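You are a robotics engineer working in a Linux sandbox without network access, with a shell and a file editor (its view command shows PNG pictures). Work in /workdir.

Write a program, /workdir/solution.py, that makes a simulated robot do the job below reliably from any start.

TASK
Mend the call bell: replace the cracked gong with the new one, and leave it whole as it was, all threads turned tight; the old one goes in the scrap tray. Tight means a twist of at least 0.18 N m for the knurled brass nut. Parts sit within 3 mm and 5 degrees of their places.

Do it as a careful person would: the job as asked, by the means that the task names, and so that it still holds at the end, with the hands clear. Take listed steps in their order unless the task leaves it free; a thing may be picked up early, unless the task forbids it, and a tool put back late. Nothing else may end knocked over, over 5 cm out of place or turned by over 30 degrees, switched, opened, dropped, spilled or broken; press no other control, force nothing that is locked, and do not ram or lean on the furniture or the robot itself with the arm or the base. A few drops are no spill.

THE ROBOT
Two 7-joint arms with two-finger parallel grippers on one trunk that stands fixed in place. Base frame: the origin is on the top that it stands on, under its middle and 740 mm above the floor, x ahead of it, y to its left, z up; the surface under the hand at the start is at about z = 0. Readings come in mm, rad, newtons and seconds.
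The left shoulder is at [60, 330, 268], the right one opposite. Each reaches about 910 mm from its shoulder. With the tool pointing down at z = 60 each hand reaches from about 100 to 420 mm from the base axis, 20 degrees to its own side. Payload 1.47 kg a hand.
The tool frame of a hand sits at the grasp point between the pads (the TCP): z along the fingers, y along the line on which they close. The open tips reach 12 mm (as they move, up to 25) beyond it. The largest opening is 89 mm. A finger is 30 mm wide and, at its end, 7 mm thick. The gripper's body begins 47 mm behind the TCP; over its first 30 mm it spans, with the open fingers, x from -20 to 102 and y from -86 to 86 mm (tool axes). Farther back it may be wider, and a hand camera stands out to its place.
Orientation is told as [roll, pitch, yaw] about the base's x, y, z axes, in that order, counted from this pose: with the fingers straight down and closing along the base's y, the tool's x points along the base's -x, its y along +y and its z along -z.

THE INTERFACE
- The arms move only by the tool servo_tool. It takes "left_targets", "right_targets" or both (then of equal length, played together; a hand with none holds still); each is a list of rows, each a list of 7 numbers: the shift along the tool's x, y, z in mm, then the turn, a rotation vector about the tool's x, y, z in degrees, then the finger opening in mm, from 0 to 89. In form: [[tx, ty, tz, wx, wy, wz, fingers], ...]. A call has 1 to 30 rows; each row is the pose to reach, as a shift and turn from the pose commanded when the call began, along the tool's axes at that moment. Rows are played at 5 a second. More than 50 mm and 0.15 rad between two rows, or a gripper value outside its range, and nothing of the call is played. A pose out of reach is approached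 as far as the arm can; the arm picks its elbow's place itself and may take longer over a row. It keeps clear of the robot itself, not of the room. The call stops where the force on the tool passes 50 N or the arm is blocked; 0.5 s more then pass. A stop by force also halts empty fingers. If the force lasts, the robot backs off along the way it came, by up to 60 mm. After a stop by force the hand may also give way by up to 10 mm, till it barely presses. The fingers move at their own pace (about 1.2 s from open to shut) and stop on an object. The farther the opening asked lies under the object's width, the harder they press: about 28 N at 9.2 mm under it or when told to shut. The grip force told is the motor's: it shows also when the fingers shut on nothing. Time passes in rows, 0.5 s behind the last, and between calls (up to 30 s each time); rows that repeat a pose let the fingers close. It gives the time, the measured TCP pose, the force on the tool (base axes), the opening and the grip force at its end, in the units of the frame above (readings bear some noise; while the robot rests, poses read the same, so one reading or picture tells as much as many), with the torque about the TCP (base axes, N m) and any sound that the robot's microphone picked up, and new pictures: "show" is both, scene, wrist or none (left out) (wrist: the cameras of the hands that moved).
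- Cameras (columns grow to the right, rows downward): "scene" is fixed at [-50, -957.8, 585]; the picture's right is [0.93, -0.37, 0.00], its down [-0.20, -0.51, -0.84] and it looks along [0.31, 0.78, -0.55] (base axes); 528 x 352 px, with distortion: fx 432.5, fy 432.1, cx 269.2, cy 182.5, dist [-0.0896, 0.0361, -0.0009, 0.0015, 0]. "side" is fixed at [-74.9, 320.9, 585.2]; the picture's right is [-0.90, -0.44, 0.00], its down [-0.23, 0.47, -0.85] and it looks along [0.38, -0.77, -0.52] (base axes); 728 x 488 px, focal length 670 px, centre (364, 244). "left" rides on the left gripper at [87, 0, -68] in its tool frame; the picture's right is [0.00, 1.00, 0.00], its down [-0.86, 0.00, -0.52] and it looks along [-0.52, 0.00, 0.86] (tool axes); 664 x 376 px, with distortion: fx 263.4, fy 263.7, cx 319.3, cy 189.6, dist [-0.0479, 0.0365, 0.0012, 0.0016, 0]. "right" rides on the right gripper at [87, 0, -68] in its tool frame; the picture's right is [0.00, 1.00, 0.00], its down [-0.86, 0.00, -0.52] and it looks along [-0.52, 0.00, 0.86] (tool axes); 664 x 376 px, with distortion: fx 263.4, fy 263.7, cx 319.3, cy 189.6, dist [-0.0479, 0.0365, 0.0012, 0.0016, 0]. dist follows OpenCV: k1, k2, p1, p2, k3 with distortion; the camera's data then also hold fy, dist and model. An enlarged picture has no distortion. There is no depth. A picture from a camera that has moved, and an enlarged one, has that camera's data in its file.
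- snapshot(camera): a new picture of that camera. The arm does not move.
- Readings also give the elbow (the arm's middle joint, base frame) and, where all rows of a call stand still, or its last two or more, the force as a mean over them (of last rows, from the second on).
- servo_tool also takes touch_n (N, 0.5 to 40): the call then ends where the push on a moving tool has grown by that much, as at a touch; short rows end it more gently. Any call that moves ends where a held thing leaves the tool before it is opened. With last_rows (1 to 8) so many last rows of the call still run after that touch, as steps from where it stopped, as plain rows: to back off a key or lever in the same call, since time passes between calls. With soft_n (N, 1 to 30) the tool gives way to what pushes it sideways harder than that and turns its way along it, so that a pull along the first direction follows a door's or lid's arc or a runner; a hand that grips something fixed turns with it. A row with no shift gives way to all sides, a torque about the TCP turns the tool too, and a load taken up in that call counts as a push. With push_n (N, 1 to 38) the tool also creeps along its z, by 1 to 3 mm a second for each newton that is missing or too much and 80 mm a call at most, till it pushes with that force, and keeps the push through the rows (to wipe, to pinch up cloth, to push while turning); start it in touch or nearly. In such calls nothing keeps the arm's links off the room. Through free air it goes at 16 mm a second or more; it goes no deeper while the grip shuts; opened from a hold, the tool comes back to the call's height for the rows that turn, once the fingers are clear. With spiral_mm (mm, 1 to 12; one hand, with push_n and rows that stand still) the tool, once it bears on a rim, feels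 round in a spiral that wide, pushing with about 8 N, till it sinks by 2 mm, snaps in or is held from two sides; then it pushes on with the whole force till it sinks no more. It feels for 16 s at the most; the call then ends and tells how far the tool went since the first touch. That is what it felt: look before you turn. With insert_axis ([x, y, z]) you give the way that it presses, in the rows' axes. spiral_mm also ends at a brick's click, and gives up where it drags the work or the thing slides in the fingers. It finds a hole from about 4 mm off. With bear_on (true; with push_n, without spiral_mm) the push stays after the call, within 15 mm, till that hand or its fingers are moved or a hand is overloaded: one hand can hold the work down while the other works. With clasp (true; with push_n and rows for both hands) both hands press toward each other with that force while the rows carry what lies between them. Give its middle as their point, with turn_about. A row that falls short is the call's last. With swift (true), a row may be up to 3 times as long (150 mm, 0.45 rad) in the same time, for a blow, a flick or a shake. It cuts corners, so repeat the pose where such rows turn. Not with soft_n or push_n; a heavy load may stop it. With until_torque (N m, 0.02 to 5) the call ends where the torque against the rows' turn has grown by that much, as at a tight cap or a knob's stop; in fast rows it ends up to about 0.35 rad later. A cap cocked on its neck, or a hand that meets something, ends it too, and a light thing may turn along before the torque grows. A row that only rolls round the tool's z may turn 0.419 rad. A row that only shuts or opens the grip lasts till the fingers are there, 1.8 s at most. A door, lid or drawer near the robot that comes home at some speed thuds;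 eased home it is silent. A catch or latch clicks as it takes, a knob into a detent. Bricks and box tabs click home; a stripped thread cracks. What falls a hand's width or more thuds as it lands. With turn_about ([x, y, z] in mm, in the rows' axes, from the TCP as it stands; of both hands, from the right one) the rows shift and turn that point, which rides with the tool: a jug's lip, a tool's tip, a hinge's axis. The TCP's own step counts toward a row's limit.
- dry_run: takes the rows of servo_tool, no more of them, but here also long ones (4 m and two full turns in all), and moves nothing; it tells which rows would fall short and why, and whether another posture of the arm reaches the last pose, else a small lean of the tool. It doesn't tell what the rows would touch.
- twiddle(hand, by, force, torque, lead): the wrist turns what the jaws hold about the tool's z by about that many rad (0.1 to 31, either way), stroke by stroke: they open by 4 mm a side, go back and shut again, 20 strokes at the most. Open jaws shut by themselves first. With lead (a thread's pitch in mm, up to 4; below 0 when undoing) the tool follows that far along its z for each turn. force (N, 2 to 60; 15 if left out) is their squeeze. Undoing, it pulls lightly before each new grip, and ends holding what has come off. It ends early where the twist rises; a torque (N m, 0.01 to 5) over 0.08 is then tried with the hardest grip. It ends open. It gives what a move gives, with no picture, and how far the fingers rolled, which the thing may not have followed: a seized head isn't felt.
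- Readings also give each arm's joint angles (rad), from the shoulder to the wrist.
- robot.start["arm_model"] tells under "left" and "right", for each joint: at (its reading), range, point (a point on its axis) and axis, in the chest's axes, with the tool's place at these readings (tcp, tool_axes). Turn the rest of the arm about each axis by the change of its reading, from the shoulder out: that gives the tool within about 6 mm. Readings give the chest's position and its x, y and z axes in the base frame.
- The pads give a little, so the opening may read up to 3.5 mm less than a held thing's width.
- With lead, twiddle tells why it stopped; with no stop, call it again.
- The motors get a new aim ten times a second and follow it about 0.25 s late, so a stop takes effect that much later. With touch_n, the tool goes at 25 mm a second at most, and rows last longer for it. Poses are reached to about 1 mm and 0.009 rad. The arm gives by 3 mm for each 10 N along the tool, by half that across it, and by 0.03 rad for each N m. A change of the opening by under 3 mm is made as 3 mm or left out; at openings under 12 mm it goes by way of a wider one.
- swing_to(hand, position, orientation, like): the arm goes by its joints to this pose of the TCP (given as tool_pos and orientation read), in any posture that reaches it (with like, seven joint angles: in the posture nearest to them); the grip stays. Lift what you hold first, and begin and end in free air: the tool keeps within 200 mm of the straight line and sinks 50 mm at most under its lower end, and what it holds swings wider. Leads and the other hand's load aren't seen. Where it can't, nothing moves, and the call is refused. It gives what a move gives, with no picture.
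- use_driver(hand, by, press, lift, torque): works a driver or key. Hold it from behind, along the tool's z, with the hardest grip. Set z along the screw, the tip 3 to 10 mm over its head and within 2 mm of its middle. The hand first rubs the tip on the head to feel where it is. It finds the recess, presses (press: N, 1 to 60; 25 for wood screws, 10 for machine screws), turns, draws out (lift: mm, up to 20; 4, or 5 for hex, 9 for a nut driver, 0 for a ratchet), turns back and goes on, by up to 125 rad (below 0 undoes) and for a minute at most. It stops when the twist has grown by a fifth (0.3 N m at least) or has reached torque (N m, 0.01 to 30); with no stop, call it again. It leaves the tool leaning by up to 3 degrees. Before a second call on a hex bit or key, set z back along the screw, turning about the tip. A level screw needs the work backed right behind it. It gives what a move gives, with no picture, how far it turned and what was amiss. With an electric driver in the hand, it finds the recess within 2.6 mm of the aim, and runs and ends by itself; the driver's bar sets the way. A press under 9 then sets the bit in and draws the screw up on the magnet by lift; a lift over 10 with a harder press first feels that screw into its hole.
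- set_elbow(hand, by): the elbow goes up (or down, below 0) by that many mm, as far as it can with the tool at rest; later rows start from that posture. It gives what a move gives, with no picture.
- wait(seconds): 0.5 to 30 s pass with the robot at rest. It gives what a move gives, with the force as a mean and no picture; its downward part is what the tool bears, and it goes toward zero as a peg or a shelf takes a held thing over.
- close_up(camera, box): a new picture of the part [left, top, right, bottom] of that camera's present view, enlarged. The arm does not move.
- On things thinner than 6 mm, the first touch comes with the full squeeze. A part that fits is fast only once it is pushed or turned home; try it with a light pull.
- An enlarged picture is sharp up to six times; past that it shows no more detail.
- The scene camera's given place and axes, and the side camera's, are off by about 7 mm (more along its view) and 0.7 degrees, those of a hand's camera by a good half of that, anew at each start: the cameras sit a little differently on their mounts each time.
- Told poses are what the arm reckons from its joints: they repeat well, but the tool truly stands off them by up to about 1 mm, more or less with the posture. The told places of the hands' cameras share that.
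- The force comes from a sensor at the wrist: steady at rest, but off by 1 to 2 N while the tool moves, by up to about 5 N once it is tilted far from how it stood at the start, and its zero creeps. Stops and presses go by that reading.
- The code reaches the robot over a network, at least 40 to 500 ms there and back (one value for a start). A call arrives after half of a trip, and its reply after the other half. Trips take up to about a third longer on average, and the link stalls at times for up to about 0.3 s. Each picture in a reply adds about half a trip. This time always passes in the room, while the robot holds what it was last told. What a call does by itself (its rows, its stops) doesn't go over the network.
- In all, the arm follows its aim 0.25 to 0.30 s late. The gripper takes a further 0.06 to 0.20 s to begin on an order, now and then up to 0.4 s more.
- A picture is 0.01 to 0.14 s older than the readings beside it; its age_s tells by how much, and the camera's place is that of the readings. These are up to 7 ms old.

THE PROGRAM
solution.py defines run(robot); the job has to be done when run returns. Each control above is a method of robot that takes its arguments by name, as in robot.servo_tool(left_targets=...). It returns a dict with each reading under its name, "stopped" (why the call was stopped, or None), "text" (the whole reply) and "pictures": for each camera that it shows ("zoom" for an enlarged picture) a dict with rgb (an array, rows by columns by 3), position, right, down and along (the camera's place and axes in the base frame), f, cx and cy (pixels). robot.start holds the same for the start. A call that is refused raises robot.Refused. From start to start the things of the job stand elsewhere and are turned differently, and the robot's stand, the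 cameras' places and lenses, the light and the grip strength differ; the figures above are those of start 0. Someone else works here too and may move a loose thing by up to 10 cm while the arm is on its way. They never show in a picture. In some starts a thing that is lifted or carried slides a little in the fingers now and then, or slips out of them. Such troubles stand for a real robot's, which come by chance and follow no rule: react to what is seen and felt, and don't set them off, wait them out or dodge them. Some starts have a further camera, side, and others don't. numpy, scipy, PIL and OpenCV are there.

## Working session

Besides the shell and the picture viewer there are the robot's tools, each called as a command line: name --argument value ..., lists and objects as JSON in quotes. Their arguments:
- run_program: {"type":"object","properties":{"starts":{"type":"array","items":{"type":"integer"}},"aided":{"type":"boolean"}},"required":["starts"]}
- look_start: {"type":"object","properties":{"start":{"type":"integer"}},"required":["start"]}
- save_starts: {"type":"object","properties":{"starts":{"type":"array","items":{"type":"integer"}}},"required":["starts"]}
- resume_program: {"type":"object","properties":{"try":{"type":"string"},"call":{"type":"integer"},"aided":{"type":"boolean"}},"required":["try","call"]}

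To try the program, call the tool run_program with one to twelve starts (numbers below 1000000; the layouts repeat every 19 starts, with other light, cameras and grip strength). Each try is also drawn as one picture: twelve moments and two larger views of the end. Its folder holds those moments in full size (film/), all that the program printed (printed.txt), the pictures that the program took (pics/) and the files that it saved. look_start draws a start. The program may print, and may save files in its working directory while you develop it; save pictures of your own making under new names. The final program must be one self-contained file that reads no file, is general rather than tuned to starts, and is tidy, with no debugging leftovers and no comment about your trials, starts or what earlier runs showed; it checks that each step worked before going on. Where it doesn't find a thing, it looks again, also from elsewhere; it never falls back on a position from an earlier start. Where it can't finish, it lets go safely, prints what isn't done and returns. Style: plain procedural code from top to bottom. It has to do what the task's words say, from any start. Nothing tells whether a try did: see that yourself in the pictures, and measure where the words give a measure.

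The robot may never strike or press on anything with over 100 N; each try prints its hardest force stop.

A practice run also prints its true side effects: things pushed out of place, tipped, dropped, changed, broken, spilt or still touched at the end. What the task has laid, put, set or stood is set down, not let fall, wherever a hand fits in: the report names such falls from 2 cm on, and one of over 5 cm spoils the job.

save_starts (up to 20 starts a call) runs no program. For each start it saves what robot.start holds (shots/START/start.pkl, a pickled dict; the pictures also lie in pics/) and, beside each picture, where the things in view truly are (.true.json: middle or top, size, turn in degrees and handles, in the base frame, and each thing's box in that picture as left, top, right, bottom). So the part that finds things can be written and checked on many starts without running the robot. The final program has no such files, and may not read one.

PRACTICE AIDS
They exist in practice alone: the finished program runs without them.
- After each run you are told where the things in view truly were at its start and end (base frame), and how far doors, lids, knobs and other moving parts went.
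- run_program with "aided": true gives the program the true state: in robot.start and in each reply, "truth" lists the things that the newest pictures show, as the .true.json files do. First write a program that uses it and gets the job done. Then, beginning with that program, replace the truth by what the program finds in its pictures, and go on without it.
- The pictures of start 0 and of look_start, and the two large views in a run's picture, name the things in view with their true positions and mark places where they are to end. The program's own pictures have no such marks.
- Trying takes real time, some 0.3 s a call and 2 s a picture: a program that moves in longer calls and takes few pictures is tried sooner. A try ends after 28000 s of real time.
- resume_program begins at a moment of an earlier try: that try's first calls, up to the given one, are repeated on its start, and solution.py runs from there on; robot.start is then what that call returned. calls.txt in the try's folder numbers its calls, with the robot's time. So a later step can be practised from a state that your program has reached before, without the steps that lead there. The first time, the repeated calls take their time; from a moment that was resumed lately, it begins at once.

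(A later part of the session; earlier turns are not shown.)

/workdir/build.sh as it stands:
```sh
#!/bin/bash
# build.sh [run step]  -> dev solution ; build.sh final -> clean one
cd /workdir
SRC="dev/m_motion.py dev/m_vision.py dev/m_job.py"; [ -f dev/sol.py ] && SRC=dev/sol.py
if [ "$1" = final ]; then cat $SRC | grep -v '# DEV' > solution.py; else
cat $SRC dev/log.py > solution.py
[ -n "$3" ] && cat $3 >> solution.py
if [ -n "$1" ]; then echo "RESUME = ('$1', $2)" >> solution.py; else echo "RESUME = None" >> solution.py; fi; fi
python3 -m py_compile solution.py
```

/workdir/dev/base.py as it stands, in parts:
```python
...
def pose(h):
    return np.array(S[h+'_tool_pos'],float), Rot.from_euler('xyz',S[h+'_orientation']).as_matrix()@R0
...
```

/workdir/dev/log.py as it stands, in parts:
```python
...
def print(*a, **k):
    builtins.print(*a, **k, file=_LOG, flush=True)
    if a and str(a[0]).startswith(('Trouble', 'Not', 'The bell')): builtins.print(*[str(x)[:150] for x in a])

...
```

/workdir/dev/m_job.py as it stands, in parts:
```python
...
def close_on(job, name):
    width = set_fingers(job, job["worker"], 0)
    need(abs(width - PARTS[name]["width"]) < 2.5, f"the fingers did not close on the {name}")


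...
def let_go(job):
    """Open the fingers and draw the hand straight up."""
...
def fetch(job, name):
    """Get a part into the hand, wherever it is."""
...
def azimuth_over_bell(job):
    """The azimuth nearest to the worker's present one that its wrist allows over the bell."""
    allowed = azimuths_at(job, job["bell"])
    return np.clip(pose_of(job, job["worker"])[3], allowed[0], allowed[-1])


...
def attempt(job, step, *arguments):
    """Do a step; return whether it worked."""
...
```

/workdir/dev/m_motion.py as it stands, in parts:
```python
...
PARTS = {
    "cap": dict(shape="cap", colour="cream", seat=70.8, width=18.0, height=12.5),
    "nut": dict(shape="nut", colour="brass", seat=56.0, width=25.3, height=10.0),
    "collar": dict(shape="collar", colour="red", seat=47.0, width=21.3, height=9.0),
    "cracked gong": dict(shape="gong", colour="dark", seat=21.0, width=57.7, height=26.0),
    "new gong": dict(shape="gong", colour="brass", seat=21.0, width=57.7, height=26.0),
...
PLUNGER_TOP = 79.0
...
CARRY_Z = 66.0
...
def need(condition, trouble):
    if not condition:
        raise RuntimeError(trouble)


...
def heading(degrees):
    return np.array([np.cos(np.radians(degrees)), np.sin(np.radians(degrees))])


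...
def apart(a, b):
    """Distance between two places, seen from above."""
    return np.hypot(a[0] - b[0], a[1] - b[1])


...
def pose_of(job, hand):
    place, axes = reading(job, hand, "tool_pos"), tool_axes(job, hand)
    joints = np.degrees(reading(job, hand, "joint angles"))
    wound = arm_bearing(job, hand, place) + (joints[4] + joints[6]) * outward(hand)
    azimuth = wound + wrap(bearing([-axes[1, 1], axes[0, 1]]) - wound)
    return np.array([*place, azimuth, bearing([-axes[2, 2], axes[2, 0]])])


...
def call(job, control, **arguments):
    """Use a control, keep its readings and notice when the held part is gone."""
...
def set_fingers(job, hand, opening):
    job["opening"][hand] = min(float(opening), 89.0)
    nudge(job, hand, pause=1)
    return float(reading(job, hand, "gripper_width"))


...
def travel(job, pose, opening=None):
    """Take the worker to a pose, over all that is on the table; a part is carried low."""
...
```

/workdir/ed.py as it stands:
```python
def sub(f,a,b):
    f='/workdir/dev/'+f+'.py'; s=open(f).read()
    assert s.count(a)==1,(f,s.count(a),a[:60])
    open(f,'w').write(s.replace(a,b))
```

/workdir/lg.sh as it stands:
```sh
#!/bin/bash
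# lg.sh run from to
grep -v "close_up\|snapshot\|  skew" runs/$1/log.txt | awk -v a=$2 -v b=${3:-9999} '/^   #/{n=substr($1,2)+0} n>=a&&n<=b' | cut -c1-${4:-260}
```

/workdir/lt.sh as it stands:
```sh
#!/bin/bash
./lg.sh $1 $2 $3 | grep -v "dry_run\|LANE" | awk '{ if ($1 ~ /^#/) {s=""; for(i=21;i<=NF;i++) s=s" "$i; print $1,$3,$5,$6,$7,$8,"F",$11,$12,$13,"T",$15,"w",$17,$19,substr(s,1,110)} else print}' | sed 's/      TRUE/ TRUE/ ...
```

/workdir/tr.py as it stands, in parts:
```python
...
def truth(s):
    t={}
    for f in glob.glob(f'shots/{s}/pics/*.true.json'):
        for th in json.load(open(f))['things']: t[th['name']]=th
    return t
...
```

run_program --starts '[78,79,93,86,85,84]' --aided true

```text
start 78: the program ran to its end; ended at 2446 s after 952 calls; force stops 0; side effects: none; picture: runs/034_start78/film.png
truly, at the start (base frame, mm): gong middle [173.0, -156.0, 13.0], turned -145.0 degrees; red collar middle [320.0, -280.0, 51.0], turned -90.0 degrees; knurled brass nut middle [320.0, -280.0, 61.0], turned -90.0 degrees; cream plunger cap middle [320.0, -280.0, 77.0], turned -90.0 degrees; cracked gong middle [320.0, -280.0, 34.0], turned -90.0 degrees; scrap top [314.0, -439.0, 4.0], turned -91.0 degrees; brown cover frame middle [350.0, 95.0, 5.0], turned -3.0 degrees; scrap tray middle [314.0, -439.0, 15.0], turned -91.0 degrees; call bell leaflet middle [549.0, -290.0, 133.0], turned -92.0 degrees; black bell base middle [320.0, -280.0, 40.0], turned -90.0 degrees; red lens middle [360.0, 225.0, 6.0], turned -90.0 degrees; green fuse carrier middle [440.0, 250.0, 11.0], turned -91.0 degrees
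truly, at the end (base frame, mm): gong middle [173.0, -156.0, 13.0], turned -145.0 degrees; red collar middle [317.0, -299.0, 52.0], turned 36.0 degrees; knurled brass nut middle [318.0, -299.0, 68.0], turned 64.0 degrees; cream plunger cap middle [371.0, -350.0, 7.0], turned -91.0 degrees; cracked gong middle [318.0, -299.0, 34.0], turned 37.0 degrees; scrap top [314.0, -439.0, 4.0], turned -91.0 degrees; black bell base middle [318.0, -299.0, 40.0], turned 41.0 degrees; brown fan knob middle [245.0, 225.0, 7.0], turned -92.0 degrees; call bell leaflet middle [549.0, -290.0, 133.0], turned -92.0 degrees; scrap tray middle [314.0, -439.0, 15.0], turned -91.0 degrees; brown cover frame middle [350.0, 95.0, 5.0], turned -3.0 degrees; red lens middle [360.0, 225.0, 6.0], turned -90.0 degrees; green fuse carrier middle [440.0, 250.0, 11.0], turned -91.0 degrees
Trouble: the nut does not stand upright.
Trouble: the nut does not stand upright.
Trouble: the nut does not stand upright.
Trouble: the nut does not stand upright.
Trouble: the nut does not stand upright.
Trouble: the nut does not stand upright.
Not done: take off the nut; take off the collar; put the cracked gong in the scrap tray; fit the new gong; fit the collar; screw on the nut; tighten t

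start 79: the program ran to its end; ended at 1383 s after 514 calls; force stops 0; side effects: none; picture: runs/034_start79/film.png
truly, at the start (base frame, mm): gong middle [293.0, -249.0, 13.0], turned -54.0 degrees; red collar middle [320.0, -380.0, 51.0], turned -90.0 degrees; knurled brass nut middle [320.0, -380.0, 61.0], turned -90.0 degrees; cream plunger cap middle [320.0, -380.0, 77.0], turned -90.0 degrees; cracked gong middle [320.0, -380.0, 34.0], turned -90.0 degrees; scrap top [270.0, -589.0, 4.0], turned -112.0 degrees; call bell leaflet middle [591.0, -393.0, 133.0], turned -83.0 degrees; black bell base middle [320.0, -380.0, 40.0], turned -90.0 degrees; brown cover frame middle [350.0, -5.0, 5.0], turned -3.0 degrees; scrap tray middle [270.0, -589.0, 15.0], turned -112.0 degrees; red lens middle [360.0, 125.0, 6.0], turned -90.0 degrees; green fuse carrier middle [440.0, 150.0, 11.0], turned -91.0 degrees; brown fan knob middle [245.0, 125.0, 7.0], turned -92.0 degrees
truly, at the end (base frame, mm): gong middle [313.0, -385.0, 34.0], turned -58.0 degrees; red collar middle [313.0, -385.0, 51.0], turned 151.0 degrees; knurled brass nut middle [312.0, -385.0, 61.0], turned -41.0 degrees; cream plunger cap middle [312.0, -385.0, 77.0], turned -91.0 degrees; cracked gong middle [270.0, -591.0, 17.0], turned 166.0 degrees; scrap top [270.0, -589.0, 4.0], turned -112.0 degrees; black bell base middle [312.0, -385.0, 40.0], turned 159.0 degrees; brown fan knob middle [245.0, 125.0, 7.0], turned -92.0 degrees; red lens middle [360.0, 125.0, 6.0], turned -90.0 degrees; call bell leaflet middle [591.0, -393.0, 133.0], turned -83.0 degrees; scrap tray middle [270.0, -589.0, 15.0], turned -112.0 degrees; brown cover frame middle [350.0, -5.0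, 5.0], turned -3.0 degrees; green fuse carrier middle [440.0, 150.0, 11.0], turned -91.0 degrees
Trouble: the nut does not stand upright.
Trouble: the nut does not lift off.
The bell is mended and the cracked gong is in the scrap tray.

start 93: the program ran to its end; ended at 2867 s after 941 calls; force stops 0; side effects: none; picture: runs/034_start93/film.png
truly, at the start (base frame, mm): gong middle [281.0, -172.0, 13.0], turned -79.0 degrees; red collar middle [320.0, -380.0, 51.0], turned -90.0 degrees; knurled brass nut middle [320.0, -380.0, 61.0], turned -90.0 degrees; cream plunger cap middle [320.0, -380.0, 77.0], turned -90.0 degrees; cracked gong middle [320.0, -380.0, 34.0], turned -90.0 degrees; scrap top [291.0, -536.0, 4.0], turned -96.0 degrees; call bell leaflet middle [588.0, -369.0, 133.0], turned -85.0 degrees; black bell base middle [320.0, -380.0, 40.0], turned -90.0 degrees; brown cover frame middle [350.0, -5.0, 5.0], turned -3.0 degrees; scrap tray middle [291.0, -536.0, 15.0], turned -96.0 degrees; red lens middle [360.0, 125.0, 6.0], turned -90.0 degrees; green fuse carrier middle [440.0, 150.0, 11.0], turned -91.0 degrees
truly, at the end (base frame, mm): gong middle [281.0, -172.0, 13.0], turned -79.0 degrees; red collar middle [313.0, -383.0, 52.0], turned -113.0 degrees; knurled brass nut middle [313.0, -383.0, 68.0], turned 15.0 degrees; cream plunger cap middle [412.0, -449.0, 7.0], turned -102.0 degrees; cracked gong middle [313.0, -383.0, 34.0], turned -113.0 degrees; scrap top [291.0, -536.0, 4.0], turned -96.0 degrees; black bell base middle [313.0, -383.0, 40.0], turned -83.0 degrees; brown fan knob middle [245.0, 125.0, 7.0], turned -92.0 degrees; scrap tray middle [291.0, -536.0, 15.0], turned -96.0 degrees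; red lens middle [360.0, 125.0, 6.0], turned -90.0 degrees; call bell leaflet middle [588.0, -369.0, 133.0], turned -85.0 degrees; brown cover frame middle [350.0, -5.0, 5.0], turned -3.0 degrees; green fuse carrier middle [440.0, 150.0, 11.0], turned -91.0 degrees
Trouble: the nut does not stand upright.
Trouble: the nut does not stand upright.
Trouble: the nut does not stand upright.
Trouble: the nut does not stand upright.
Trouble: the nut does not stand upright.
Trouble: the nut does not stand upright.
Not done: take off the nut; take off the collar; put the cracked gong in the scrap tray; fit the new gong; fit the collar; screw on the nut; tighten t

start 86: the program ran to its end; ended at 3123 s after 1007 calls; force stops 0; side effects: none; picture: runs/034_start86/film.png
truly, at the start (base frame, mm): gong middle [418.0, 258.0, 13.0], turned 40.0 degrees; red collar middle [311.0, 141.0, 51.0], turned -135.0 degrees; knurled brass nut middle [311.0, 141.0, 61.0], turned -135.0 degrees; cream plunger cap middle [311.0, 141.0, 77.0], turned -135.0 degrees; cracked gong middle [311.0, 141.0, 34.0], turned -135.0 degrees; scrap top [170.0, 8.0, 4.0], turned -119.0 degrees; call bell leaflet middle [533.0, -20.0, 133.0], turned -135.0 degrees; black bell base middle [311.0, 141.0, 40.0], turned -135.0 degrees; brown cover frame middle [598.0, 385.0, 5.0], turned -48.0 degrees; brown fan knob middle [615.0, 552.0, 7.0], turned -137.0 degrees; scrap tray middle [170.0, 8.0, 15.0], turned -119.0 degrees; red lens middle [697.0, 470.0, 6.0], turned -135.0 degrees
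truly, at the end (base frame, mm): gong middle [288.0, 131.0, 34.0], turned 37.0 degrees; red collar middle [289.0, 133.0, 51.0], turned -41.0 degrees; knurled brass nut middle [288.0, 132.0, 61.0], turned -179.0 degrees; cream plunger cap middle [288.0, 132.0, 77.0], turned -130.0 degrees; cracked gong middle [170.0, 6.0, 17.0], turned -80.0 degrees; scrap top [170.0, 8.0, 4.0], turned -119.0 degrees; black bell base middle [288.0, 132.0, 40.0], turned -47.0 degrees; scrap tray middle [170.0, 8.0, 15.0], turned -119.0 degrees; call bell leaflet middle [533.0, -20.0, 133.0], turned -135.0 degrees
Trouble: the nut does not stand upright.
Trouble: the nut does not stand upright.
Trouble: the nut does not stand upright.
Trouble: the nut does not stand upright.
Trouble: the nut does not lift off.
The bell is mended and the cracked gong is in the scrap tray.

start 85: the program ran to its end; ended at 2369 s after 815 calls; force stops 0; side effects: none; picture: runs/034_start85/film.png
truly, at the start (base frame, mm): gong middle [191.0, -35.0, 13.0], turned 101.0 degrees; red collar middle [270.0, -230.0, 51.0], turned -90.0 degrees; knurled brass nut middle [270.0, -230.0, 61.0], turned -90.0 degrees; cream plunger cap middle [270.0, -230.0, 77.0], turned -90.0 degrees; cracked gong middle [270.0, -230.0, 34.0], turned -90.0 degrees; scrap top [277.0, -385.0, 4.0], turned -101.0 degrees; call bell leaflet middle [498.0, -293.0, 133.0], turned -88.0 degrees; scrap tray middle [277.0, -385.0, 15.0], turned -101.0 degrees; brown cover frame middle [300.0, 145.0, 5.0], turned -3.0 degrees; black bell base middle [270.0, -230.0, 40.0], turned -90.0 degrees
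truly, at the end (base frame, mm): gong middle [191.0, -35.0, 13.0], turned 101.0 degrees; red collar middle [276.0, -246.0, 52.0], turned -108.0 degrees; knurled brass nut middle [276.0, -245.0, 68.0], turned -36.0 degrees; cream plunger cap middle [329.0, -291.0, 7.0], turned -75.0 degrees; cracked gong middle [276.0, -246.0, 34.0], turned -108.0 degrees; scrap top [277.0, -385.0, 4.0], turned -101.0 degrees; black bell base middle [276.0, -245.0, 40.0], turned -106.0 degrees; call bell leaflet middle [498.0, -293.0, 133.0], turned -88.0 degrees; brown cover frame middle [300.0, 145.0, 5.0], turned -3.0 degrees; brown fan knob middle [195.0, 275.0, 7.0], turned -92.0 degrees; red lens middle [310.0, 275.0, 6.0], turned -90.0 degrees; scrap tray middle [277.0, -385.0, 15.0], turned -101.0 degrees; green fuse carrier middle [390.0, 300.0, 11.0], turned -91.0 degrees
Trouble: the nut does not stand upright.
Trouble: the nut does not stand upright.
Trouble: the nut does not come off.
Trouble: the nut does not stand upright.
Trouble: the nut does not stand upright.
Trouble: the nut does not stand upright.
Not done: take off the nut; take off the collar; put the cracked gong in the scrap tray; fit the new gong; fit the collar; screw on the nut; tighten t

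start 84: the program ran to its end; ended at 2610 s after 906 calls; force stops 0; side effects: none; picture: runs/034_start84/film.png
truly, at the start (base frame, mm): gong middle [195.0, 315.0, 13.0], turned -140.0 degrees; red collar middle [220.0, 120.0, 51.0], turned -90.0 degrees; knurled brass nut middle [220.0, 120.0, 61.0], turned -90.0 degrees; cream plunger cap middle [220.0, 120.0, 77.0], turned -90.0 degrees; cracked gong middle [220.0, 120.0, 34.0], turned -90.0 degrees; scrap top [159.0, -47.0, 4.0], turned -112.0 degrees; call bell leaflet middle [487.0, 173.0, 133.0], turned -88.0 degrees; brown cover frame middle [250.0, 495.0, 5.0], turned -3.0 degrees; green fuse carrier middle [340.0, 650.0, 11.0], turned -91.0 degrees; black bell base middle [220.0, 120.0, 40.0], turned -90.0 degrees; red lens middle [260.0, 625.0, 6.0], turned -90.0 degrees; scrap tray middle [159.0, -47.0, 15.0], turned -112.0 degrees
truly, at the end (base frame, mm): gong middle [195.0, 315.0, 13.0], turned -140.0 degrees; red collar middle [194.0, 121.0, 52.0], turned -24.0 degrees; knurled brass nut middle [193.0, 121.0, 68.0], turned 32.0 degrees; cream plunger cap middle [263.0, 211.0, 7.0], turned -97.0 degrees; cracked gong middle [194.0, 120.0, 34.0], turned -24.0 degrees; scrap top [159.0, -47.0, 4.0], turned -112.0 degrees; black bell base middle [193.0, 121.0, 40.0], turned -17.0 degrees; scrap tray middle [159.0, -47.0, 15.0], turned -112.0 degrees; call bell leaflet middle [487.0, 173.0, 133.0], turned -88.0 degrees
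Trouble: the nut does not stand upright.
Trouble: the nut does not stand upright.
Trouble: the nut does not stand upright.
Trouble: the nut does not stand upright.
Trouble: the nut does not stand upright.
Trouble: the nut does not stand upright.
Not done: take off the nut; take off the collar; put the cracked gong in the scrap tray; fit the new gong; fit the collar; screw on the nut; tighten t
```

```bash
cd /workdir && grep -n "STEP" runs/034_start79/log.txt; n=$(grep "STEP 4" runs/034_start79/log.txt | awk '{print $NF}'); ./lt.sh 034_start79 $((n+30)) $((n+95)) 230
```

```text
2:STEP 0 find_bell after call 0
9:STEP 1 survey after call 6
31:STEP 2 clear_lane after call 24
33:STEP 3 put_aside cap after call 24
92:STEP 4 put_aside nut after call 65
447:STEP 5 put_aside collar after call 308
476:STEP 6 scrap_gong after call 325
508:STEP 7 fit_loose new gong after call 345
546:STEP 8 fit_loose collar after call 367
582:STEP 9 screw_nut after call 387
632:STEP 10 tighten_nut after call 414
718:STEP 11 fit_cap after call 472
#95 r 320.7 -380.9 83.6 -108.2 F -0.2 -0.4 0.1 T 0.02 w 24.8 28 
 TRUE nut [320, -381, 61] y-35 t0
#96 r 320.7 -380.9 83.6 -103.9 F 0.1 -0.1 -0.2 T 0.0 w 24.8 28 
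 TRUE nut [320, -381, 61] y-31 t0
#97 r 320.7 -380.9 83.6 -100.2 F 0.0 -0.1 -0.1 T 0.0 w 24.8 28 
 TRUE nut [320, -381, 61] y-27 t0
#98 r 320.7 -380.9 83.6 -100.2 F 0.0 0.1 0.0 T 0.0 w 41.3 0 
TWIST 0.01
#99 r 293.3 -433.9 199.9 -117.7 F 0.2 -0.3 -0.1 T 0.01 w 41.3 0 
#100 l 332.1 -361.4 60.2 -118.0 F 0.0 0.9 -3.3 T 0.07 w 72.1 0 
#101 l 353.9 -321.9 122.7 -117.9 F -0.1 1.1 -3.4 T 0.1 w 72.1 0 
#102 l 301.3 -1.0 248.5 -90.4 F 0.0 0.1 -1.9 T 0.02 w 72.1 0 
#103 l 300.8 -0.6 248.0 -53.8 F -0.1 -0.1 -0.9 T 0.03 w 72.1 0 
#104 l 210.0 148.8 340.7 -50.6 F 0.0 0.0 0.0 T 0.01 w 72.1 0 
#105 r 320.8 -380.4 129.9 -117.8 F 0.1 -0.2 0.4 T 0.0 w 41.3 0 
BELL [ 321.19 -380.88] 0.92 -0.03
#107 r 321.9 -381.7 129.9 -117.8 F 0.1 -0.2 0.1 T 0.0 w 41.3 0 
#108 r 320.7 -380.4 83.6 -117.7 F 0.1 -0.2 0.5 T 0.0 w 40.8 0 
BELL [ 321.05 -380.78] 0.64 -0.02
#110 r 321.0 -379.9 86.7 192.5 F -0.1 -0.2 0.1 T 0.0 w 38.9 0  fingers rolled: -17.977 / strokes: 6
 TRUE collar [320, -380, 52] y-89 t0; nut [320, -380, 65] y-77 t0; cracked gong [320, -380, 34] y-89 t0; base [320, -380, 40] y-90 t0
#111 r 321.0 -380.1 89.4 192.7 F 0.0 -0.1 0.3 T 0.01 w 38.9 0  fingers rolled: -15.708 / strokes: 6
 TRUE nut [320, -380, 68] y102 t0; base [320, -380, 40] y-89 t0
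#112 r 321.0 -380.0 94.9 192.7 F 0.3 0.1 0.1 T 0.0 w 25.9 28  fingers rolled: -3.142 / strokes: 2 / stopped: it has come off its thread and is still held
 TRUE nut [320, -380, 73] y-78 t0
HELD {'name': 'nut', 'middle': array([-0.0677999,  0.       , 22.5996158]), 'square': np.True_, 'tilt': 0.0}
#113 r 320.6 -380.2 112.2 192.7 F 0.3 0.0 0.4 T 0.0 w 40.8 0 
 TRUE nut [320, -380, 68] y-78 t0
CHOSE 13.8 [ 416.2 -411.3   27.6  137.1    0. ] 26.6
#115 r 416.7 -411.2 65.5 137.4 F 0.1 0.3 0.3 T 0.01 w 40.8 0 
#116 r 416.5 -410.4 37.5 137.4 F 0.2 0.0 0.6 T 0.0 w 40.8 0 
#117 r 416.4 -410.9 24.7 137.4 F -0.1 -0.5 0.7 T 0.0 w 40.8 0  stopped in row 11 (right hand): touch
#118 r 416.6 -411.2 130.4 137.4 F 0.0 0.2 -0.1 T 0.01 w 40.8 0 
SEEN nut [ 423.02 -410.33    0.      0.      0.  ] 0.0 0.0
#120 r 381.5 -403.2 279.3 97.0 F -0.2 -0.1 0.3 T 0.01 w 88.8 0 
#122 r 383.0 -403.3 320.2 -12.4 F 0.0 -0.3 0.1 T 0.02 w 88.8 0 
#124 r 381.4 -402.9 280.0 -123.1 F 0.1 0.1 0.3 T 0.01 w 88.8 0 
PATCHES [(np.float64(1.89), [322.0, -381.0, 67.0]), (np.float64(0.87), [305.0, -310.0, 87.0]), (np.float64(0.59), [281.0, -237.0, 7.0]), (np.float64(0.57), [475.0, -24.0, 7.0]), (np.float64(0.51), [313.0, -262.0, 7.0])]
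#126 r 322.2 -380.8 190.5 -121.1 F 0.3 0.0 0.2 T 0.0 w 88.8 0 
#128 r 322.0 -381.6 229.5 -11.1 F 0.1 0.0 0.2 T 0.0 w 88.8 0 
#130 r 322.0 -381.3 189.8 98.9 F 0.1 0.0 0.3 T 0.0 w 88.8 0 
LIE nut 1.11 [ 320.8 -380.5   64.     0.     0. ] [[0.89, 0.15], [0.75, -0.06], [0.93, 0.0]]
#132 r 321.1 -380.2 134.0 -103.7 F 0.8 -0.1 -0.3 T -0.01 w 41.3 0 
#133 r 321.2 -380.6 130.2 -117.6 F 0.0 0.1 0.2 T 0.01 w 41.3 0 
BELL [ 321.26 -379.98] 0.89 -0.03
POST nut [-0.4   0.21  7.56] 0.89 0.03
#136 r 321.2 -380.4 130.2 -118.0 F 0.1 0.1 0.2 T 0.01 w 41.3 0 
#137 r 321.0 -380.2 91.3 -117.9 F 0.3 0.2 0.4 T 0.0 w 41.3 0 
BELL [ 321.01 -379.99] 0.74 -0.03
#139 r 319.8 -382.1 98.0 192.2 F 0.1 -0.1 -0.4 T -0.01 w 24.8 28  fingers rolled: -5.428 / strokes: 3 / stopped: it has come off its thread and is still held
 TRUE collar [319, -382, 52] y61 t0; nut [319, -382, 75] y-134 t1; cracked gong [319, -382, 34] y61 t0; base [319, -382, 40] y61 t0
HELD {'name': 'nut', 'middle': array([-0.18188463, -0.        , 22.73504848]), 'square': np.True_, 'tilt': 0.0}
#140 r 319.7 -381.8 111.1 192.2 F 0.3 0.1 0.5 T 0.0 w 41.3 0 
 TRUE nut [319, -382, 68] y-129 t0
CHOSE 13.8 [ 416.1 -410.5   27.7  137.3    0. ] 26.4
#142 r 416.3 -410.7 65.8 137.4 F 0.0 -0.3 0.5 T 0.0 w 41.3 0 
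#143 r 416.5 -410.9 38.1 137.4 F -0.1 -0.3 0.6 T 0.0 w 41.3 0 
#144 r 416.2 -410.4 24.9 137.4 F -0.1 -0.5 1.0 T 0.0 w 41.3 0  stopped in row 11 (right hand): touch
#145 r 415.7 -410.8 129.6 137.4 F 0.2 0.0 -0.2 T 0.0 w 41.3 0 
SEEN nut [ 419.71 -415.67    0.      0.      0.  ] 0.0 0.0
#147 r 382.1 -402.4 280.8 96.9 F 0.3 -0.1 -0.1 T 0.0 w 88.3 0 
#149 r 381.6 -403.5 319.3 -12.3 F 0.3 0.0 0.0 T -0.01 w 88.3 0 
#151 r 382.4 -402.0 280.3 -122.9 F 0.0 -0.2 0.2 T 0.0 w 88.3 0 
PATCHES [(np.float64(2.27), [321.0, -382.0, 67.0]), (np.float64(0.89), [303.0, -309.0, 77.0]), (np.float64(0.59), [474.0, -27.0, 7.0]), (np.float64(0.55), [279.0, -238.0, 7.0]), (np.float64(0.51), [309.0, -238.0, 7.0])]
#153 r 320.5 -381.7 190.0 -121.2 F 0.0 0.0 0.3 T 0.0 w 88.3 0 
#155 r 320.0 -382.2 229.7 -11.4 F 0.3 -0.1 -0.1 T 0.0 w 88.3 0 
#157 r 321.2 -382.0 190.7 98.7 F 0.2 -0.1 0.2 T 0.0 w 88.3 0 
LIE nut 1.11 [ 319.1 -381.8   63.9  135.     2.8] [[0.9, 0.11], [0.74, 0.07], [0.89, 0.09]]
#159 r 320.9 -380.1 134.0 -103.9 F 0.3 -0.4 0.7 T 0.0 w 41.3 0 
#160 r 321.3 -379.9 129.2 -117.5 F 0.2 -0.2 0.5 T 0.0 w 41.3 0 
BELL [ 319.83 -382.13] 0.9 -0.02
POST nut [-0.49  0.25  7.41] 0.81 0.12
```

```bash
cd /workdir && grep -A3 "fingers rolled" runs/034_start79/log.txt | grep -v "^--\|close_up\|HELD" | cut -c1-220 | head -70; grep -B8 -A25 "does not lift" runs/034_start79/log.txt | grep -v "close_up\|snapshot" | cut -c1-220
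```

```text
   #110 tw r t264 321.0 -379.9 86.7 192.5 0.2 F -0.1 -0.2 0.1 Tz 0.0 w 38.9 g 0 | fingers rolled: -17.977 / strokes: 6
      TRUE red collar [320, -380, 52] y-89 t0; nut [320, -380, 65] y-77 t0; cracked gong [320, -380, 34] y-89 t0; base [320, -380, 40] y-90 t0
   #111 tw r t341 321.0 -380.1 89.4 192.7 0.0 F 0.0 -0.1 0.3 Tz 0.01 w 38.9 g 0 | fingers rolled: -15.708 / strokes: 6
      TRUE nut [320, -380, 68] y102 t0; base [320, -380, 40] y-89 t0
   #112 tw r t359 321.0 -380.0 94.9 192.7 0.2 F 0.3 0.1 0.1 Tz 0.0 w 25.9 g 28 | fingers rolled: -3.142 / strokes: 2 / stopped: it has come off its thread and is still held
      TRUE nut [320, -380, 73] y-78 t0
   #113 se r t361 320.6 -380.2 112.2 192.7 0.2 F 0.3 0.0 0.4 Tz 0.0 w 40.8 g 0 | 
   #139 tw r t440 319.8 -382.1 98.0 192.2 0.5 F 0.1 -0.1 -0.4 Tz -0.01 w 24.8 g 28 | fingers rolled: -5.428 / strokes: 3 / stopped: it has come off its thread and is still held
      TRUE red collar [319, -382, 52] y61 t0; nut [319, -382, 75] y-134 t1; cracked gong [319, -382, 34] y61 t0; base [319, -382, 40] y61 t0
   #140 se r t442 319.7 -381.8 111.1 192.2 0.5 F 0.3 0.1 0.5 Tz 0.0 w 41.3 g 0 | 
   #167 tw r t521 317.5 -381.6 96.9 192.5 0.1 F 0.0 -0.2 0.1 Tz -0.01 w 25.9 g 28 | fingers rolled: -5.428 / strokes: 3 / stopped: it has come off its thread and is still held
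      TRUE red collar [317, -381, 52] y121 t0; nut [318, -381, 75] y175 t0; cracked gong [317, -381, 34] y121 t0; base [317, -381, 40] y121 t0
   #168 se r t523 317.1 -381.4 112.6 192.6 0.1 F 0.2 0.2 0.3 Tz 0.0 w 40.8 g 0 | 
   #194 tw r t602 317.8 -381.4 97.6 192.5 0.1 F 0.0 -0.3 -0.2 Tz 0.0 w 24.8 g 28 | fingers rolled: -5.428 / strokes: 3 / stopped: it has come off its thread and is still held
      TRUE red collar [317, -382, 52] y179 t0; nut [317, -381, 75] y118 t1; cracked gong [317, -382, 34] y178 t0; base [317, -382, 40] y178 t0
   #195 se r t603 318.4 -381.6 112.3 192.5 0.0 F 0.2 0.1 0.0 Tz 0.01 w 41.3 g 0 | 
   #221 tw r t680 317.1 -382.5 97.9 192.0 -0.2 F -0.2 -0.6 -0.3 Tz 0.0 w 24.8 g 28 | fingers rolled: -5.428 / strokes: 3 / stopped: it has come off its thread and is still held
      TRUE red collar [316, -382, 52] y-73 t0; nut [316, -382, 75] y46 t0; cracked gong [316, -382, 34] y-73 t0; base [316, -382, 40] y-73 t0
   #222 se r t682 317.6 -382.3 112.0 192.0 -0.2 F 0.0 -0.4 0.3 Tz 0.0 w 41.3 g 0 | 
   #251 tw r t763 313.7 -385.3 97.3 192.0 -0.1 F 0.2 -0.3 0.1 Tz 0.0 w 24.8 g 28 | fingers rolled: -5.428 / strokes: 3 / stopped: it has come off its thread and is still held
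      TRUE red collar [313, -384, 52] y159 t0; nut [313, -385, 74] y-24 t1; cracked gong [313, -384, 34] y159 t0; base [313, -384, 40] y159 t0
   #252 se r t764 314.5 -385.1 111.9 192.0 -0.1 F 0.1 -0.9 0.0 Tz -0.01 w 41.3 g 0 | 
   #408 tw r t1104 312.8 -383.7 87.6 -214.3 -0.1 F 0.0 -0.9 0.2 Tz 0.0 w 38.9 g 0 | fingers rolled: 17.279 / strokes: 7
      TRUE red collar [312, -384, 52] y158 t0; nut [312, -384, 65] y63 t0; base [312, -384, 40] y160 t0
   #409 tw r t1170 313.2 -384.5 84.8 -204.9 -0.2 F 0.0 -1.0 -0.3 Tz -0.01 w 38.9 g 0 | fingers rolled: 15.533 / strokes: 6
      TRUE red collar [312, -384, 52] y157 t0; nut [312, -384, 62] y-107 t0
   #410 tw r t1207 312.6 -384.4 84.3 -70.4 0.3 F 0.0 -1.0 -0.2 Tz 0.0 w 38.9 g 0 | fingers rolled: 4.538 / strokes: 4 / stopped: the twist at the wrist rose to the torque asked for
      TRUE gong [312, -385, 34] y-55 t0; red collar [312, -385, 51] y157 t0; nut [312, -384, 61] y-24 t0; base [312, -384, 40] y159 t0
   #411 se r t1209 312.4 -384.3 130.3 -70.5 0.2 F 0.3 -1.2 -0.1 Tz -0.01 w 41.6 g 0 | 
   #412 se r t1211 313.5 -384.5 130.0 -70.4 0.2 F 0.2 -1.0 0.0 Tz -0.01 w 41.6 g 0 | 
SEEN nut [ 314.2  -384.98   63.53  180.      0.  ] 0.92 -0.0
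   #277 se r t819 314.3 -384.9 91.6 92.6 0.0 F -0.1 -0.8 0.4 Tz 0.0 w 40.8 g 0 | 
SEEN nut [ 314.21 -385.35   63.53  180.      0.  ] 0.97 0.06
   #279 se r t821 314.0 -385.0 91.7 92.6 0.0 F -1.4 -1.1 0.6 Tz -0.01 w 25.7 g 28 | 
HELD {'name': 'nut', 'middle': array([-0.35926503,  0.        , 23.16741479]), 'square': np.True_, 'tilt': 0.0}
   #280 se r t822 313.8 -384.5 91.6 92.6 0.1 F -2.8 0.1 0.4 Tz 0.0 w 25.7 g 28 | stopped in row 2 (right hand): touch
      TRUE red collar [312, -384, 52] y158 t0; cracked gong [312, -384, 34] y159 t0
Trouble: the nut does not lift off.
   #283 se r t825 314.1 -385.2 112.8 92.6 0.0 F 0.0 -0.8 -0.1 Tz -0.01 w 25.7 g 28 | 
      TRUE nut [313, -385, 89] y-23 t0
   #284 dry_run every row is in reach
CHOSE 11.4 [ 256.1 -460.9   28.2   86.2    0. ] 25.3
   #285 se r t828 256.0 -460.2 65.3 86.5 0.3 F 0.1 -0.7 0.4 Tz 0.0 w 25.7 g 27 | 
      TRUE nut [255, -459, 42] y-29 t0
   #286 se r t830 256.1 -460.3 38.6 86.5 0.3 F 0.0 -0.9 0.3 Tz 0.0 w 25.7 g 28 | 
      TRUE nut [255, -459, 15] y-29 t0
   #287 se r t833 256.0 -460.5 28.0 86.5 0.3 F 0.0 -0.7 0.2 Tz 0.0 w 25.7 g 28 | stopped in row 10 (right hand): touch
      TRUE nut [255, -460, 5] y-29 t0
   #288 se r t835 256.0 -460.5 27.9 86.0 0.3 F 0.0 -0.5 0.5 Tz 0.0 w 38.3 g 0 | 
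      TRUE nut [255, -459, 5] y-29 t0
   #289 se r t837 255.7 -460.6 130.2 86.0 0.2 F 0.0 -1.3 0.2 Tz 0.0 w 38.3 g 0 | 
SEEN nut [ 256.18 -460.48    0.      0.      0.  ] 0.76 0.07
   #291 se r t839 255.7 -460.6 130.0 86.0 0.2 F 0.1 -1.1 0.1 Tz 0.0 w 38.3 g 0 | 
   #292 dry_run every row is in reach
CHOSE 0.5 [ 256.2 -460.5   27.8   86.4    0. ] 24.7
   #293 se r t841 256.8 -460.5 130.2 86.5 -0.3 F 0.2 -0.8 0.4 Tz 0.0 w 41.6 g 0 | 
SEEN nut [ 256.18 -460.3     0.      0.      0.  ] 0.72 0.07
   #295 se r t843 255.6 -460.6 130.2 86.4 0.3 F -0.1 -0.8 0.5 Tz 0.0 w 41.6 g 0 | 
   #296 se r t847 256.5 -459.9 62.7 86.5 -0.2 F 0.2 -0.5 0.4 Tz 0.0 w 41.6 g 0 | 
```

```bash
cd /workdir && python3 - <<'E'
from ed import sub
sub('m_job','''    need("come off" in (stopped or ""), "the nut does not come off")
''','''    need("come off" in (stopped or ""), "the nut does not come off")
    close_on(job, "nut")
''')
sub('m_job','''if apart(pose, job["bell"]) < 4 and pose[4] < 15:''','''if apart(pose, job["bell"]) < 9 and pose[4] < 15:''')
E
./build.sh; rm -rf runs/034*/pics runs/034*/film
```

```text
(no output)
```

run_program --starts '[78,86,85]' --aided true

```text
start 78: the program ran to its end; ended at 881 s after 378 calls; force stops 0; side effects: none; picture: runs/035_start78/film.png
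truly, at the start (base frame, mm): gong middle [173.0, -156.0, 13.0], turned -145.0 degrees; red collar middle [320.0, -280.0, 51.0], turned -90.0 degrees; knurled brass nut middle [320.0, -280.0, 61.0], turned -90.0 degrees; cream plunger cap middle [320.0, -280.0, 77.0], turned -90.0 degrees; cracked gong middle [320.0, -280.0, 34.0], turned -90.0 degrees; scrap top [314.0, -439.0, 4.0], turned -91.0 degrees; brown cover frame middle [350.0, 95.0, 5.0], turned -3.0 degrees; scrap tray middle [314.0, -439.0, 15.0], turned -91.0 degrees; call bell leaflet middle [549.0, -290.0, 133.0], turned -92.0 degrees; black bell base middle [320.0, -280.0, 40.0], turned -90.0 degrees; red lens middle [360.0, 225.0, 6.0], turned -90.0 degrees; green fuse carrier middle [440.0, 250.0, 11.0], turned -91.0 degrees
truly, at the end (base frame, mm): gong middle [321.0, -281.0, 34.0], turned -137.0 degrees; red collar middle [321.0, -282.0, 51.0], turned -97.0 degrees; knurled brass nut middle [321.0, -281.0, 61.0], turned -116.0 degrees; cream plunger cap middle [321.0, -281.0, 77.0], turned -91.0 degrees; cracked gong middle [314.0, -444.0, 17.0], turned -123.0 degrees; scrap top [314.0, -439.0, 4.0], turned -91.0 degrees; black bell base middle [321.0, -281.0, 40.0], turned -89.0 degrees; brown fan knob middle [245.0, 225.0, 7.0], turned -92.0 degrees; call bell leaflet middle [549.0, -290.0, 133.0], turned -92.0 degrees; scrap tray middle [314.0, -439.0, 15.0], turned -91.0 degrees; brown cover frame middle [350.0, 95.0, 5.0], turned -3.0 degrees; red lens middle [360.0, 225.0, 6.0], turned -90.0 degrees; green fuse carrier middle [440.0, 250.0, 11.0], turned -91.0 degrees
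The bell is mended and the cracked gong is in the scrap tray.

start 86: the program ran to its end; ended at 1714 s after 658 calls; force stops 0; side effects: none; picture: runs/035_start86/film.png
truly, at the start (base frame, mm): gong middle [418.0, 258.0, 13.0], turned 40.0 degrees; red collar middle [311.0, 141.0, 51.0], turned -135.0 degrees; knurled brass nut middle [311.0, 141.0, 61.0], turned -135.0 degrees; cream plunger cap middle [311.0, 141.0, 77.0], turned -135.0 degrees; cracked gong middle [311.0, 141.0, 34.0], turned -135.0 degrees; scrap top [170.0, 8.0, 4.0], turned -119.0 degrees; call bell leaflet middle [533.0, -20.0, 133.0], turned -135.0 degrees; black bell base middle [311.0, 141.0, 40.0], turned -135.0 degrees; brown cover frame middle [598.0, 385.0, 5.0], turned -48.0 degrees; brown fan knob middle [615.0, 552.0, 7.0], turned -137.0 degrees; scrap tray middle [170.0, 8.0, 15.0], turned -119.0 degrees; red lens middle [697.0, 470.0, 6.0], turned -135.0 degrees
truly, at the end (base frame, mm): gong middle [418.0, 258.0, 13.0], turned 40.0 degrees; red collar middle [332.0, 240.0, 5.0], turned -121.0 degrees; knurled brass nut middle [387.0, 76.0, 5.0], turned -57.0 degrees; cream plunger cap middle [264.0, 229.0, 7.0], turned -130.0 degrees; cracked gong middle [312.0, 142.0, 34.0], turned -136.0 degrees; scrap top [170.0, 8.0, 4.0], turned -119.0 degrees; black bell base middle [312.0, 142.0, 40.0], turned -135.0 degrees; scrap tray middle [170.0, 8.0, 15.0], turned -119.0 degrees; call bell leaflet middle [533.0, -20.0, 133.0], turned -135.0 degrees
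Trouble: the cracked gong slipped out of the fingers.
Trouble: the cracked gong is not in sight.
Trouble: the cracked gong is not in sight.
Trouble: the cracked gong is not in sight.
Trouble: the cracked gong is not in sight.
Trouble: the cracked gong is not in sight.
Not done: put the cracked gong in the scrap tray; fit the new gong; fit the collar; screw on the nut; tighten the nut; press on the cap.

start 85: the program ran to its end; ended at 827 s after 309 calls; force stops 0; side effects: none; picture: runs/035_start85/film.png
truly, at the start (base frame, mm): gong middle [191.0, -35.0, 13.0], turned 101.0 degrees; red collar middle [270.0, -230.0, 51.0], turned -90.0 degrees; knurled brass nut middle [270.0, -230.0, 61.0], turned -90.0 degrees; cream plunger cap middle [270.0, -230.0, 77.0], turned -90.0 degrees; cracked gong middle [270.0, -230.0, 34.0], turned -90.0 degrees; scrap top [277.0, -385.0, 4.0], turned -101.0 degrees; call bell leaflet middle [498.0, -293.0, 133.0], turned -88.0 degrees; scrap tray middle [277.0, -385.0, 15.0], turned -101.0 degrees; brown cover frame middle [300.0, 145.0, 5.0], turned -3.0 degrees; black bell base middle [270.0, -230.0, 40.0], turned -90.0 degrees
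truly, at the end (base frame, mm): gong middle [268.0, -233.0, 34.0], turned 100.0 degrees; red collar middle [268.0, -233.0, 51.0], turned -86.0 degrees; knurled brass nut middle [268.0, -233.0, 61.0], turned -81.0 degrees; cream plunger cap middle [268.0, -233.0, 77.0], turned -76.0 degrees; cracked gong middle [277.0, -386.0, 17.0], turned -49.0 degrees; scrap top [277.0, -385.0, 4.0], turned -101.0 degrees; black bell base middle [268.0, -233.0, 40.0], turned -87.0 degrees; call bell leaflet middle [498.0, -293.0, 133.0], turned -88.0 degrees; brown cover frame middle [300.0, 145.0, 5.0], turned -3.0 degrees; brown fan knob middle [195.0, 275.0, 7.0], turned -92.0 degrees; red lens middle [310.0, 275.0, 6.0], turned -90.0 degrees; scrap tray middle [277.0, -385.0, 15.0], turned -101.0 degrees; green fuse carrier middle [390.0, 300.0, 11.0], turned -91.0 degrees
The bell is mended and the cracked gong is in the scrap tray.
```

```bash
cd /workdir && grep -n "STEP" runs/035_start86/log.txt; n=$(grep "STEP 6" runs/035_start86/log.txt | awk '{print $NF}'); ./lt.sh 035_start86 $((n)) $((n+45)) 260; ls runs/035_start86/pics | head -120 | tr '\n' ' '
```

```text
2:STEP 0 find_bell after call 0
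9:STEP 1 survey after call 6
31:STEP 2 clear_lane after call 24
34:STEP 3 put_aside cap after call 24
93:STEP 4 put_aside nut after call 65
187:STEP 5 put_aside collar after call 123
213:STEP 6 scrap_gong after call 138
#139 l 250.6 59.1 280.0 55.2 F 0.0 0.2 -0.6 T -0.01 w 89.0 0 
#141 l 311.9 143.0 129.9 88.9 F -0.1 -0.2 -0.6 T -0.01 w 73.9 0 
BELL [312.04 142.19] 0.83 -0.0
POST cracked gong [ 0.05 -0.    0.23] 0.78 0.19
#144 l 311.9 141.6 129.7 88.9 F -0.1 0.1 -0.3 T -0.01 w 73.9 0 
#145 l 312.1 141.7 46.1 88.9 F 0.3 0.1 -0.3 T 0.0 w 73.9 0 
BELL [312.03 142.04] 0.61 -0.01
#147 l 312.2 141.8 45.7 88.9 F -0.2 0.4 -0.2 T -0.01 w 56.3 27 
HELD {'name': 'cracked gong', 'middle': array([ 0.2944708 , -0.        , 11.69963219]), 'square': np.True_, 'tilt': 0.0}
#148 l 311.7 141.5 112.2 88.9 F 0.2 0.1 -0.3 T -0.02 w 38.7 2  stopped in row 15 (left hand): the held thing left the tool
 TRUE cracked gong [312, 142, 34] y-136 t0
Trouble: the cracked gong slipped out of the fingers.
#151 l 311.7 141.5 112.2 88.9 F 0.1 0.2 -0.4 T -0.02 w 50.9 0 
#152 l 311.6 141.5 130.2 88.9 F 0.0 0.0 -0.6 T -0.01 w 50.9 0 
#153 l 249.5 59.8 280.3 55.1 F -0.2 0.0 -0.5 T -0.01 w 89.0 0 
#155 l 312.0 141.9 279.5 73.0 F -0.1 -0.1 0.0 T -0.01 w 89.0 0 
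#157 l 311.9 140.6 319.9 -36.6 F -0.1 -0.7 -0.1 T 0.03 w 89.0 0 
#159 l 311.8 141.8 280.1 -146.9 F -0.3 0.1 -0.3 T -0.01 w 89.0 0 
PATCHES [(np.float64(1.38), [307.0, 147.0, 77.0]), (np.float64(1.04), [627.0, 259.0, 7.0]), (np.float64(0.95), [282.0, 140.0, 7.0]), (np.float64(0.92), [325.0, 115.0, 7.0]), (np.float64(0.82), [120.0, -295.0, 7.0])]
#161 l 306.2 148.0 190.5 -146.9 F -0.1 0.2 -0.3 T 0.0 w 89.0 0 
#163 l 306.6 146.9 229.3 -36.4 F -0.1 -0.6 -0.1 T 0.02 w 89.0 0 
#165 l 306.5 147.4 190.3 73.6 F 0.1 0.2 -0.3 T -0.01 w 89.0 0 
LIE cracked gong 0.53 [311.2 164.9  68.4  92.1  69.5] [[0.0, 0.0], [0.17, 0.0], [0.65, -0.05]]
#167 l 387.5 288.9 190.3 102.8 F -0.3 0.1 -0.5 T -0.01 w 89.0 0 
#169 l 387.0 288.9 229.8 -7.2 F -0.1 -1.1 0.0 T 0.05 w 89.0 0 
#171 l 388.0 288.9 190.4 -117.0 F -0.2 -0.1 -0.3 T -0.02 w 89.0 0 
LIE cracked gong 0.36 [649.  273.1 -13.3  72.   90. ] [[0.28, -0.47], [0.0, 0.0], [0.0, 0.0]]
#173 l 281.9 140.8 188.9 -150.4 F 0.2 0.1 -0.4 T -0.01 w 89.0 0 
#175 l 282.0 140.3 230.3 -40.8 F 0.2 -0.5 0.0 T 0.0 w 89.0 0 
#177 l 281.8 140.6 189.9 69.5 F 0.1 0.3 -0.4 T -0.01 w 89.0 0 
LIE cracked gong 0.63 [275.4 153.4   4.6 162.3  93.5] [[0.31, -0.03], [0.5, -0.44], [0.53, 0.02]]
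#179 l 316.3 121.5 189.9 71.0 F -0.1 -0.3 -0.5 T -0.01 w 89.0 0 
#181 l 316.0 122.2 230.1 -39.0 F 0.3 -0.5 0.1 T -0.01 w 89.0 0 
#183 l 316.3 122.0 190.5 -149.0 F 0.0 -0.3 -0.4 T -0.02 w 89.0 0 
LIE cracked gong 0.64 [324.7 106.3   5.3 -72.   95. ] [[0.5, -0.32], [0.49, -0.07], [0.57, -0.65]]
000_left.json 000_left.png 000_right.json 000_right.png 000_scene.json 000_scene.png 000_side.json 000_side.png 003_left.json 003_left.png 007_right.json 007_right.png 011_left.json 011_left.png 012_zoom.json 012_zoom.png 015_left.json 015_left.png 016_zoom.json 016_zoom.png 019_left.json 019_left.png 020_zoom.json 020_zoom.png 022_left.json 022_left.png 023_zoom.json 023_zoom.png 026_left.json 026_left.png 027_zoom.json 027_zoom.png 030_left.json 030_left.png 031_zoom.json 031_zoom.png 033_zoom.json 033_zoom.png 034_zoom.json 034_zoom.png 037_zoom.json 037_zoom.png 043_zoom.json 043_zoom.png 057_zoom.json 057_zoom.png 061_zoom.json 061_zoom.png 082_zoom.json 082_zoom.png 084_zoom.json 084_zoom.png 085_zoom.json 085_zoom.png 087_zoom.json 087_zoom.png 091_zoom.json 091_zoom.png 109_zoom.json 109_zoom.png 133_zoom.json 133_zoom.png 137_zoom.json 137_zoom.png 152_zoom.json 152_zoom.png 154_zoom.json 154_zoom.png 155_zoom.json 155_zoom.png 159_zoom.json 159_zoom.png 168_zoom.json 168_zoom.png 170_left.json 170_left.png 173_zoom.json 173_zoom.png 174_zoom.json 174_zoom.png 177_zoom.json 177_zoom.png 180_scene.json 180_scene.png 181_left.json 181_left.png 185_left.json 185_left.png 187_left.json 187_left.png 189_left.json 189_left.png 191_left.json 191_left.png 193_zoom.json 193_zoom.png 196_zoom.json 196_zoom.png 198_zoom.json 198_zoom.png 200_zoom.json 200_zoom.png 202_zoom.json 202_zoom.png 204_zoom.json 204_zoom.png 207_zoom.json 207_zoom.png 209_zoom.json 209_zoom.png 211_zoom.json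 211_zoom.png 213_zoom.json 213_zoom.png 215_zoom.json 215_zoom.png 218_zoom.json 218_zoom.png 220_left.json 220_left.png 
```

```bash
cd /workdir && ls dev && python3 - <<'E'
from ed import sub
sub('m_job','''        for _, point in sorted(patches, key=lambda patch: -patch[0])[:4]:
''','''        patches.append((1.5, np.append(job["bell"], part["seat"] + part["height"] / 2)))
        for _, point in sorted(patches, key=lambda patch: -patch[0])[:5]:
''')
E
cat > dev/xdrop.py <<'E'
def drop_test(job, name, count, seed, lo=0, hi=110):
    rng = np.random.default_rng(seed)
    hand = job['worker']
    key = {'new gong':'gong','cracked gong':'cracked gong','collar':'red collar','nut':'knurled brass nut','cap':'cream plunger cap'}[name]
    for i in range(count):
        job['troubles'] = 0; job['tried'] = []
        fetch(job, name)
        d = rng.uniform(lo, hi); a = job['lane'] + rng.uniform(-180, 180)
        place = job['bell'] + d * heading(a)
        berth = PARTS[name]['width'] / 2 + 25
        z = max(PLUNGER_TOP + 38 - max(d - berth, 0), CARRY_Z)
        travel(job, [*place, z, azimuth_over_bell(job), 0])
        job['held'] = None
        job['last seen'][name] = pose_of(job, hand)
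        set_fingers(job, hand, PARTS[name]['width'] + 12)
        call(job, 'wait', seconds=3)
        job['robot'].snapshot(camera='scene')
        n0 = job['robot'].n
        let_go(job)
        T = job['robot'].truth.get(key)
        print('DROP', i, name, round(d), round(z), T)
        ok = False
        for k in range(3):
            if attempt(job, put_aside, name): ok = True; break
            attempt(job, free_hands)
        rel = np.round(np.array(T[0]) - [*job['bell'], 0]).tolist()
        builtins.print('drop', i, name, 'd', round(d), 'z', round(z), 'lay', rel, 'tilt', T[2], '->', 'OK' if ok else 'FAIL', f'calls {n0}-{job["robot"].n}', 'tilt now', job['robot'].truth.get(key)[2])
        if not ok: break
    raise SystemExit
E
./build.sh runs/035_start86 6
```

```text
base.py
cl.py
e1.py
e10.py
e11.py
e12.py
e13.py
e14.py
e15.py
e16.py
e17.py
e18.py
e2.py
e3.py
e4.py
e5.py
e6.py
e7.py
e8.py
e9.py
l2.py
log.py
m_job.py
m_motion.py
m_vision.py
old_job1.py
pio.py
s1.py
s2.py
t1.py
t2.py
t3.py
t4.py
t5.py
t6.py
t7.py
v.py
x1.py
x2.py
```

resume_program --try "035_start86" --call 138 --aided true

```text
start 86: the program ran to its end; ended at 878 s after 214 calls; force stops 0; side effects: none; picture: runs/036_start86/film.png
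truly, at the start (base frame, mm): gong middle [418.0, 258.0, 13.0], turned 40.0 degrees; red collar middle [311.0, 141.0, 51.0], turned -135.0 degrees; knurled brass nut middle [311.0, 141.0, 61.0], turned -135.0 degrees; cream plunger cap middle [311.0, 141.0, 77.0], turned -135.0 degrees; cracked gong middle [311.0, 141.0, 34.0], turned -135.0 degrees; scrap top [170.0, 8.0, 4.0], turned -119.0 degrees; call bell leaflet middle [533.0, -20.0, 133.0], turned -135.0 degrees; black bell base middle [311.0, 141.0, 40.0], turned -135.0 degrees; brown cover frame middle [598.0, 385.0, 5.0], turned -48.0 degrees; brown fan knob middle [615.0, 552.0, 7.0], turned -137.0 degrees; scrap tray middle [170.0, 8.0, 15.0], turned -119.0 degrees; red lens middle [697.0, 470.0, 6.0], turned -135.0 degrees
truly, at the end (base frame, mm): gong middle [313.0, 143.0, 34.0], turned 36.0 degrees; red collar middle [313.0, 143.0, 51.0], turned -128.0 degrees; knurled brass nut middle [312.0, 143.0, 61.0], turned -68.0 degrees; cream plunger cap middle [312.0, 143.0, 77.0], turned -130.0 degrees; cracked gong middle [171.0, 7.0, 17.0], turned -165.0 degrees; scrap top [170.0, 8.0, 4.0], turned -119.0 degrees; black bell base middle [312.0, 143.0, 40.0], turned -136.0 degrees; scrap tray middle [170.0, 8.0, 15.0], turned -119.0 degrees; call bell leaflet middle [533.0, -20.0, 133.0], turned -135.0 degrees
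Trouble: the cracked gong slipped out of the fingers.
The bell is mended and the cracked gong is in the scrap tray.
```

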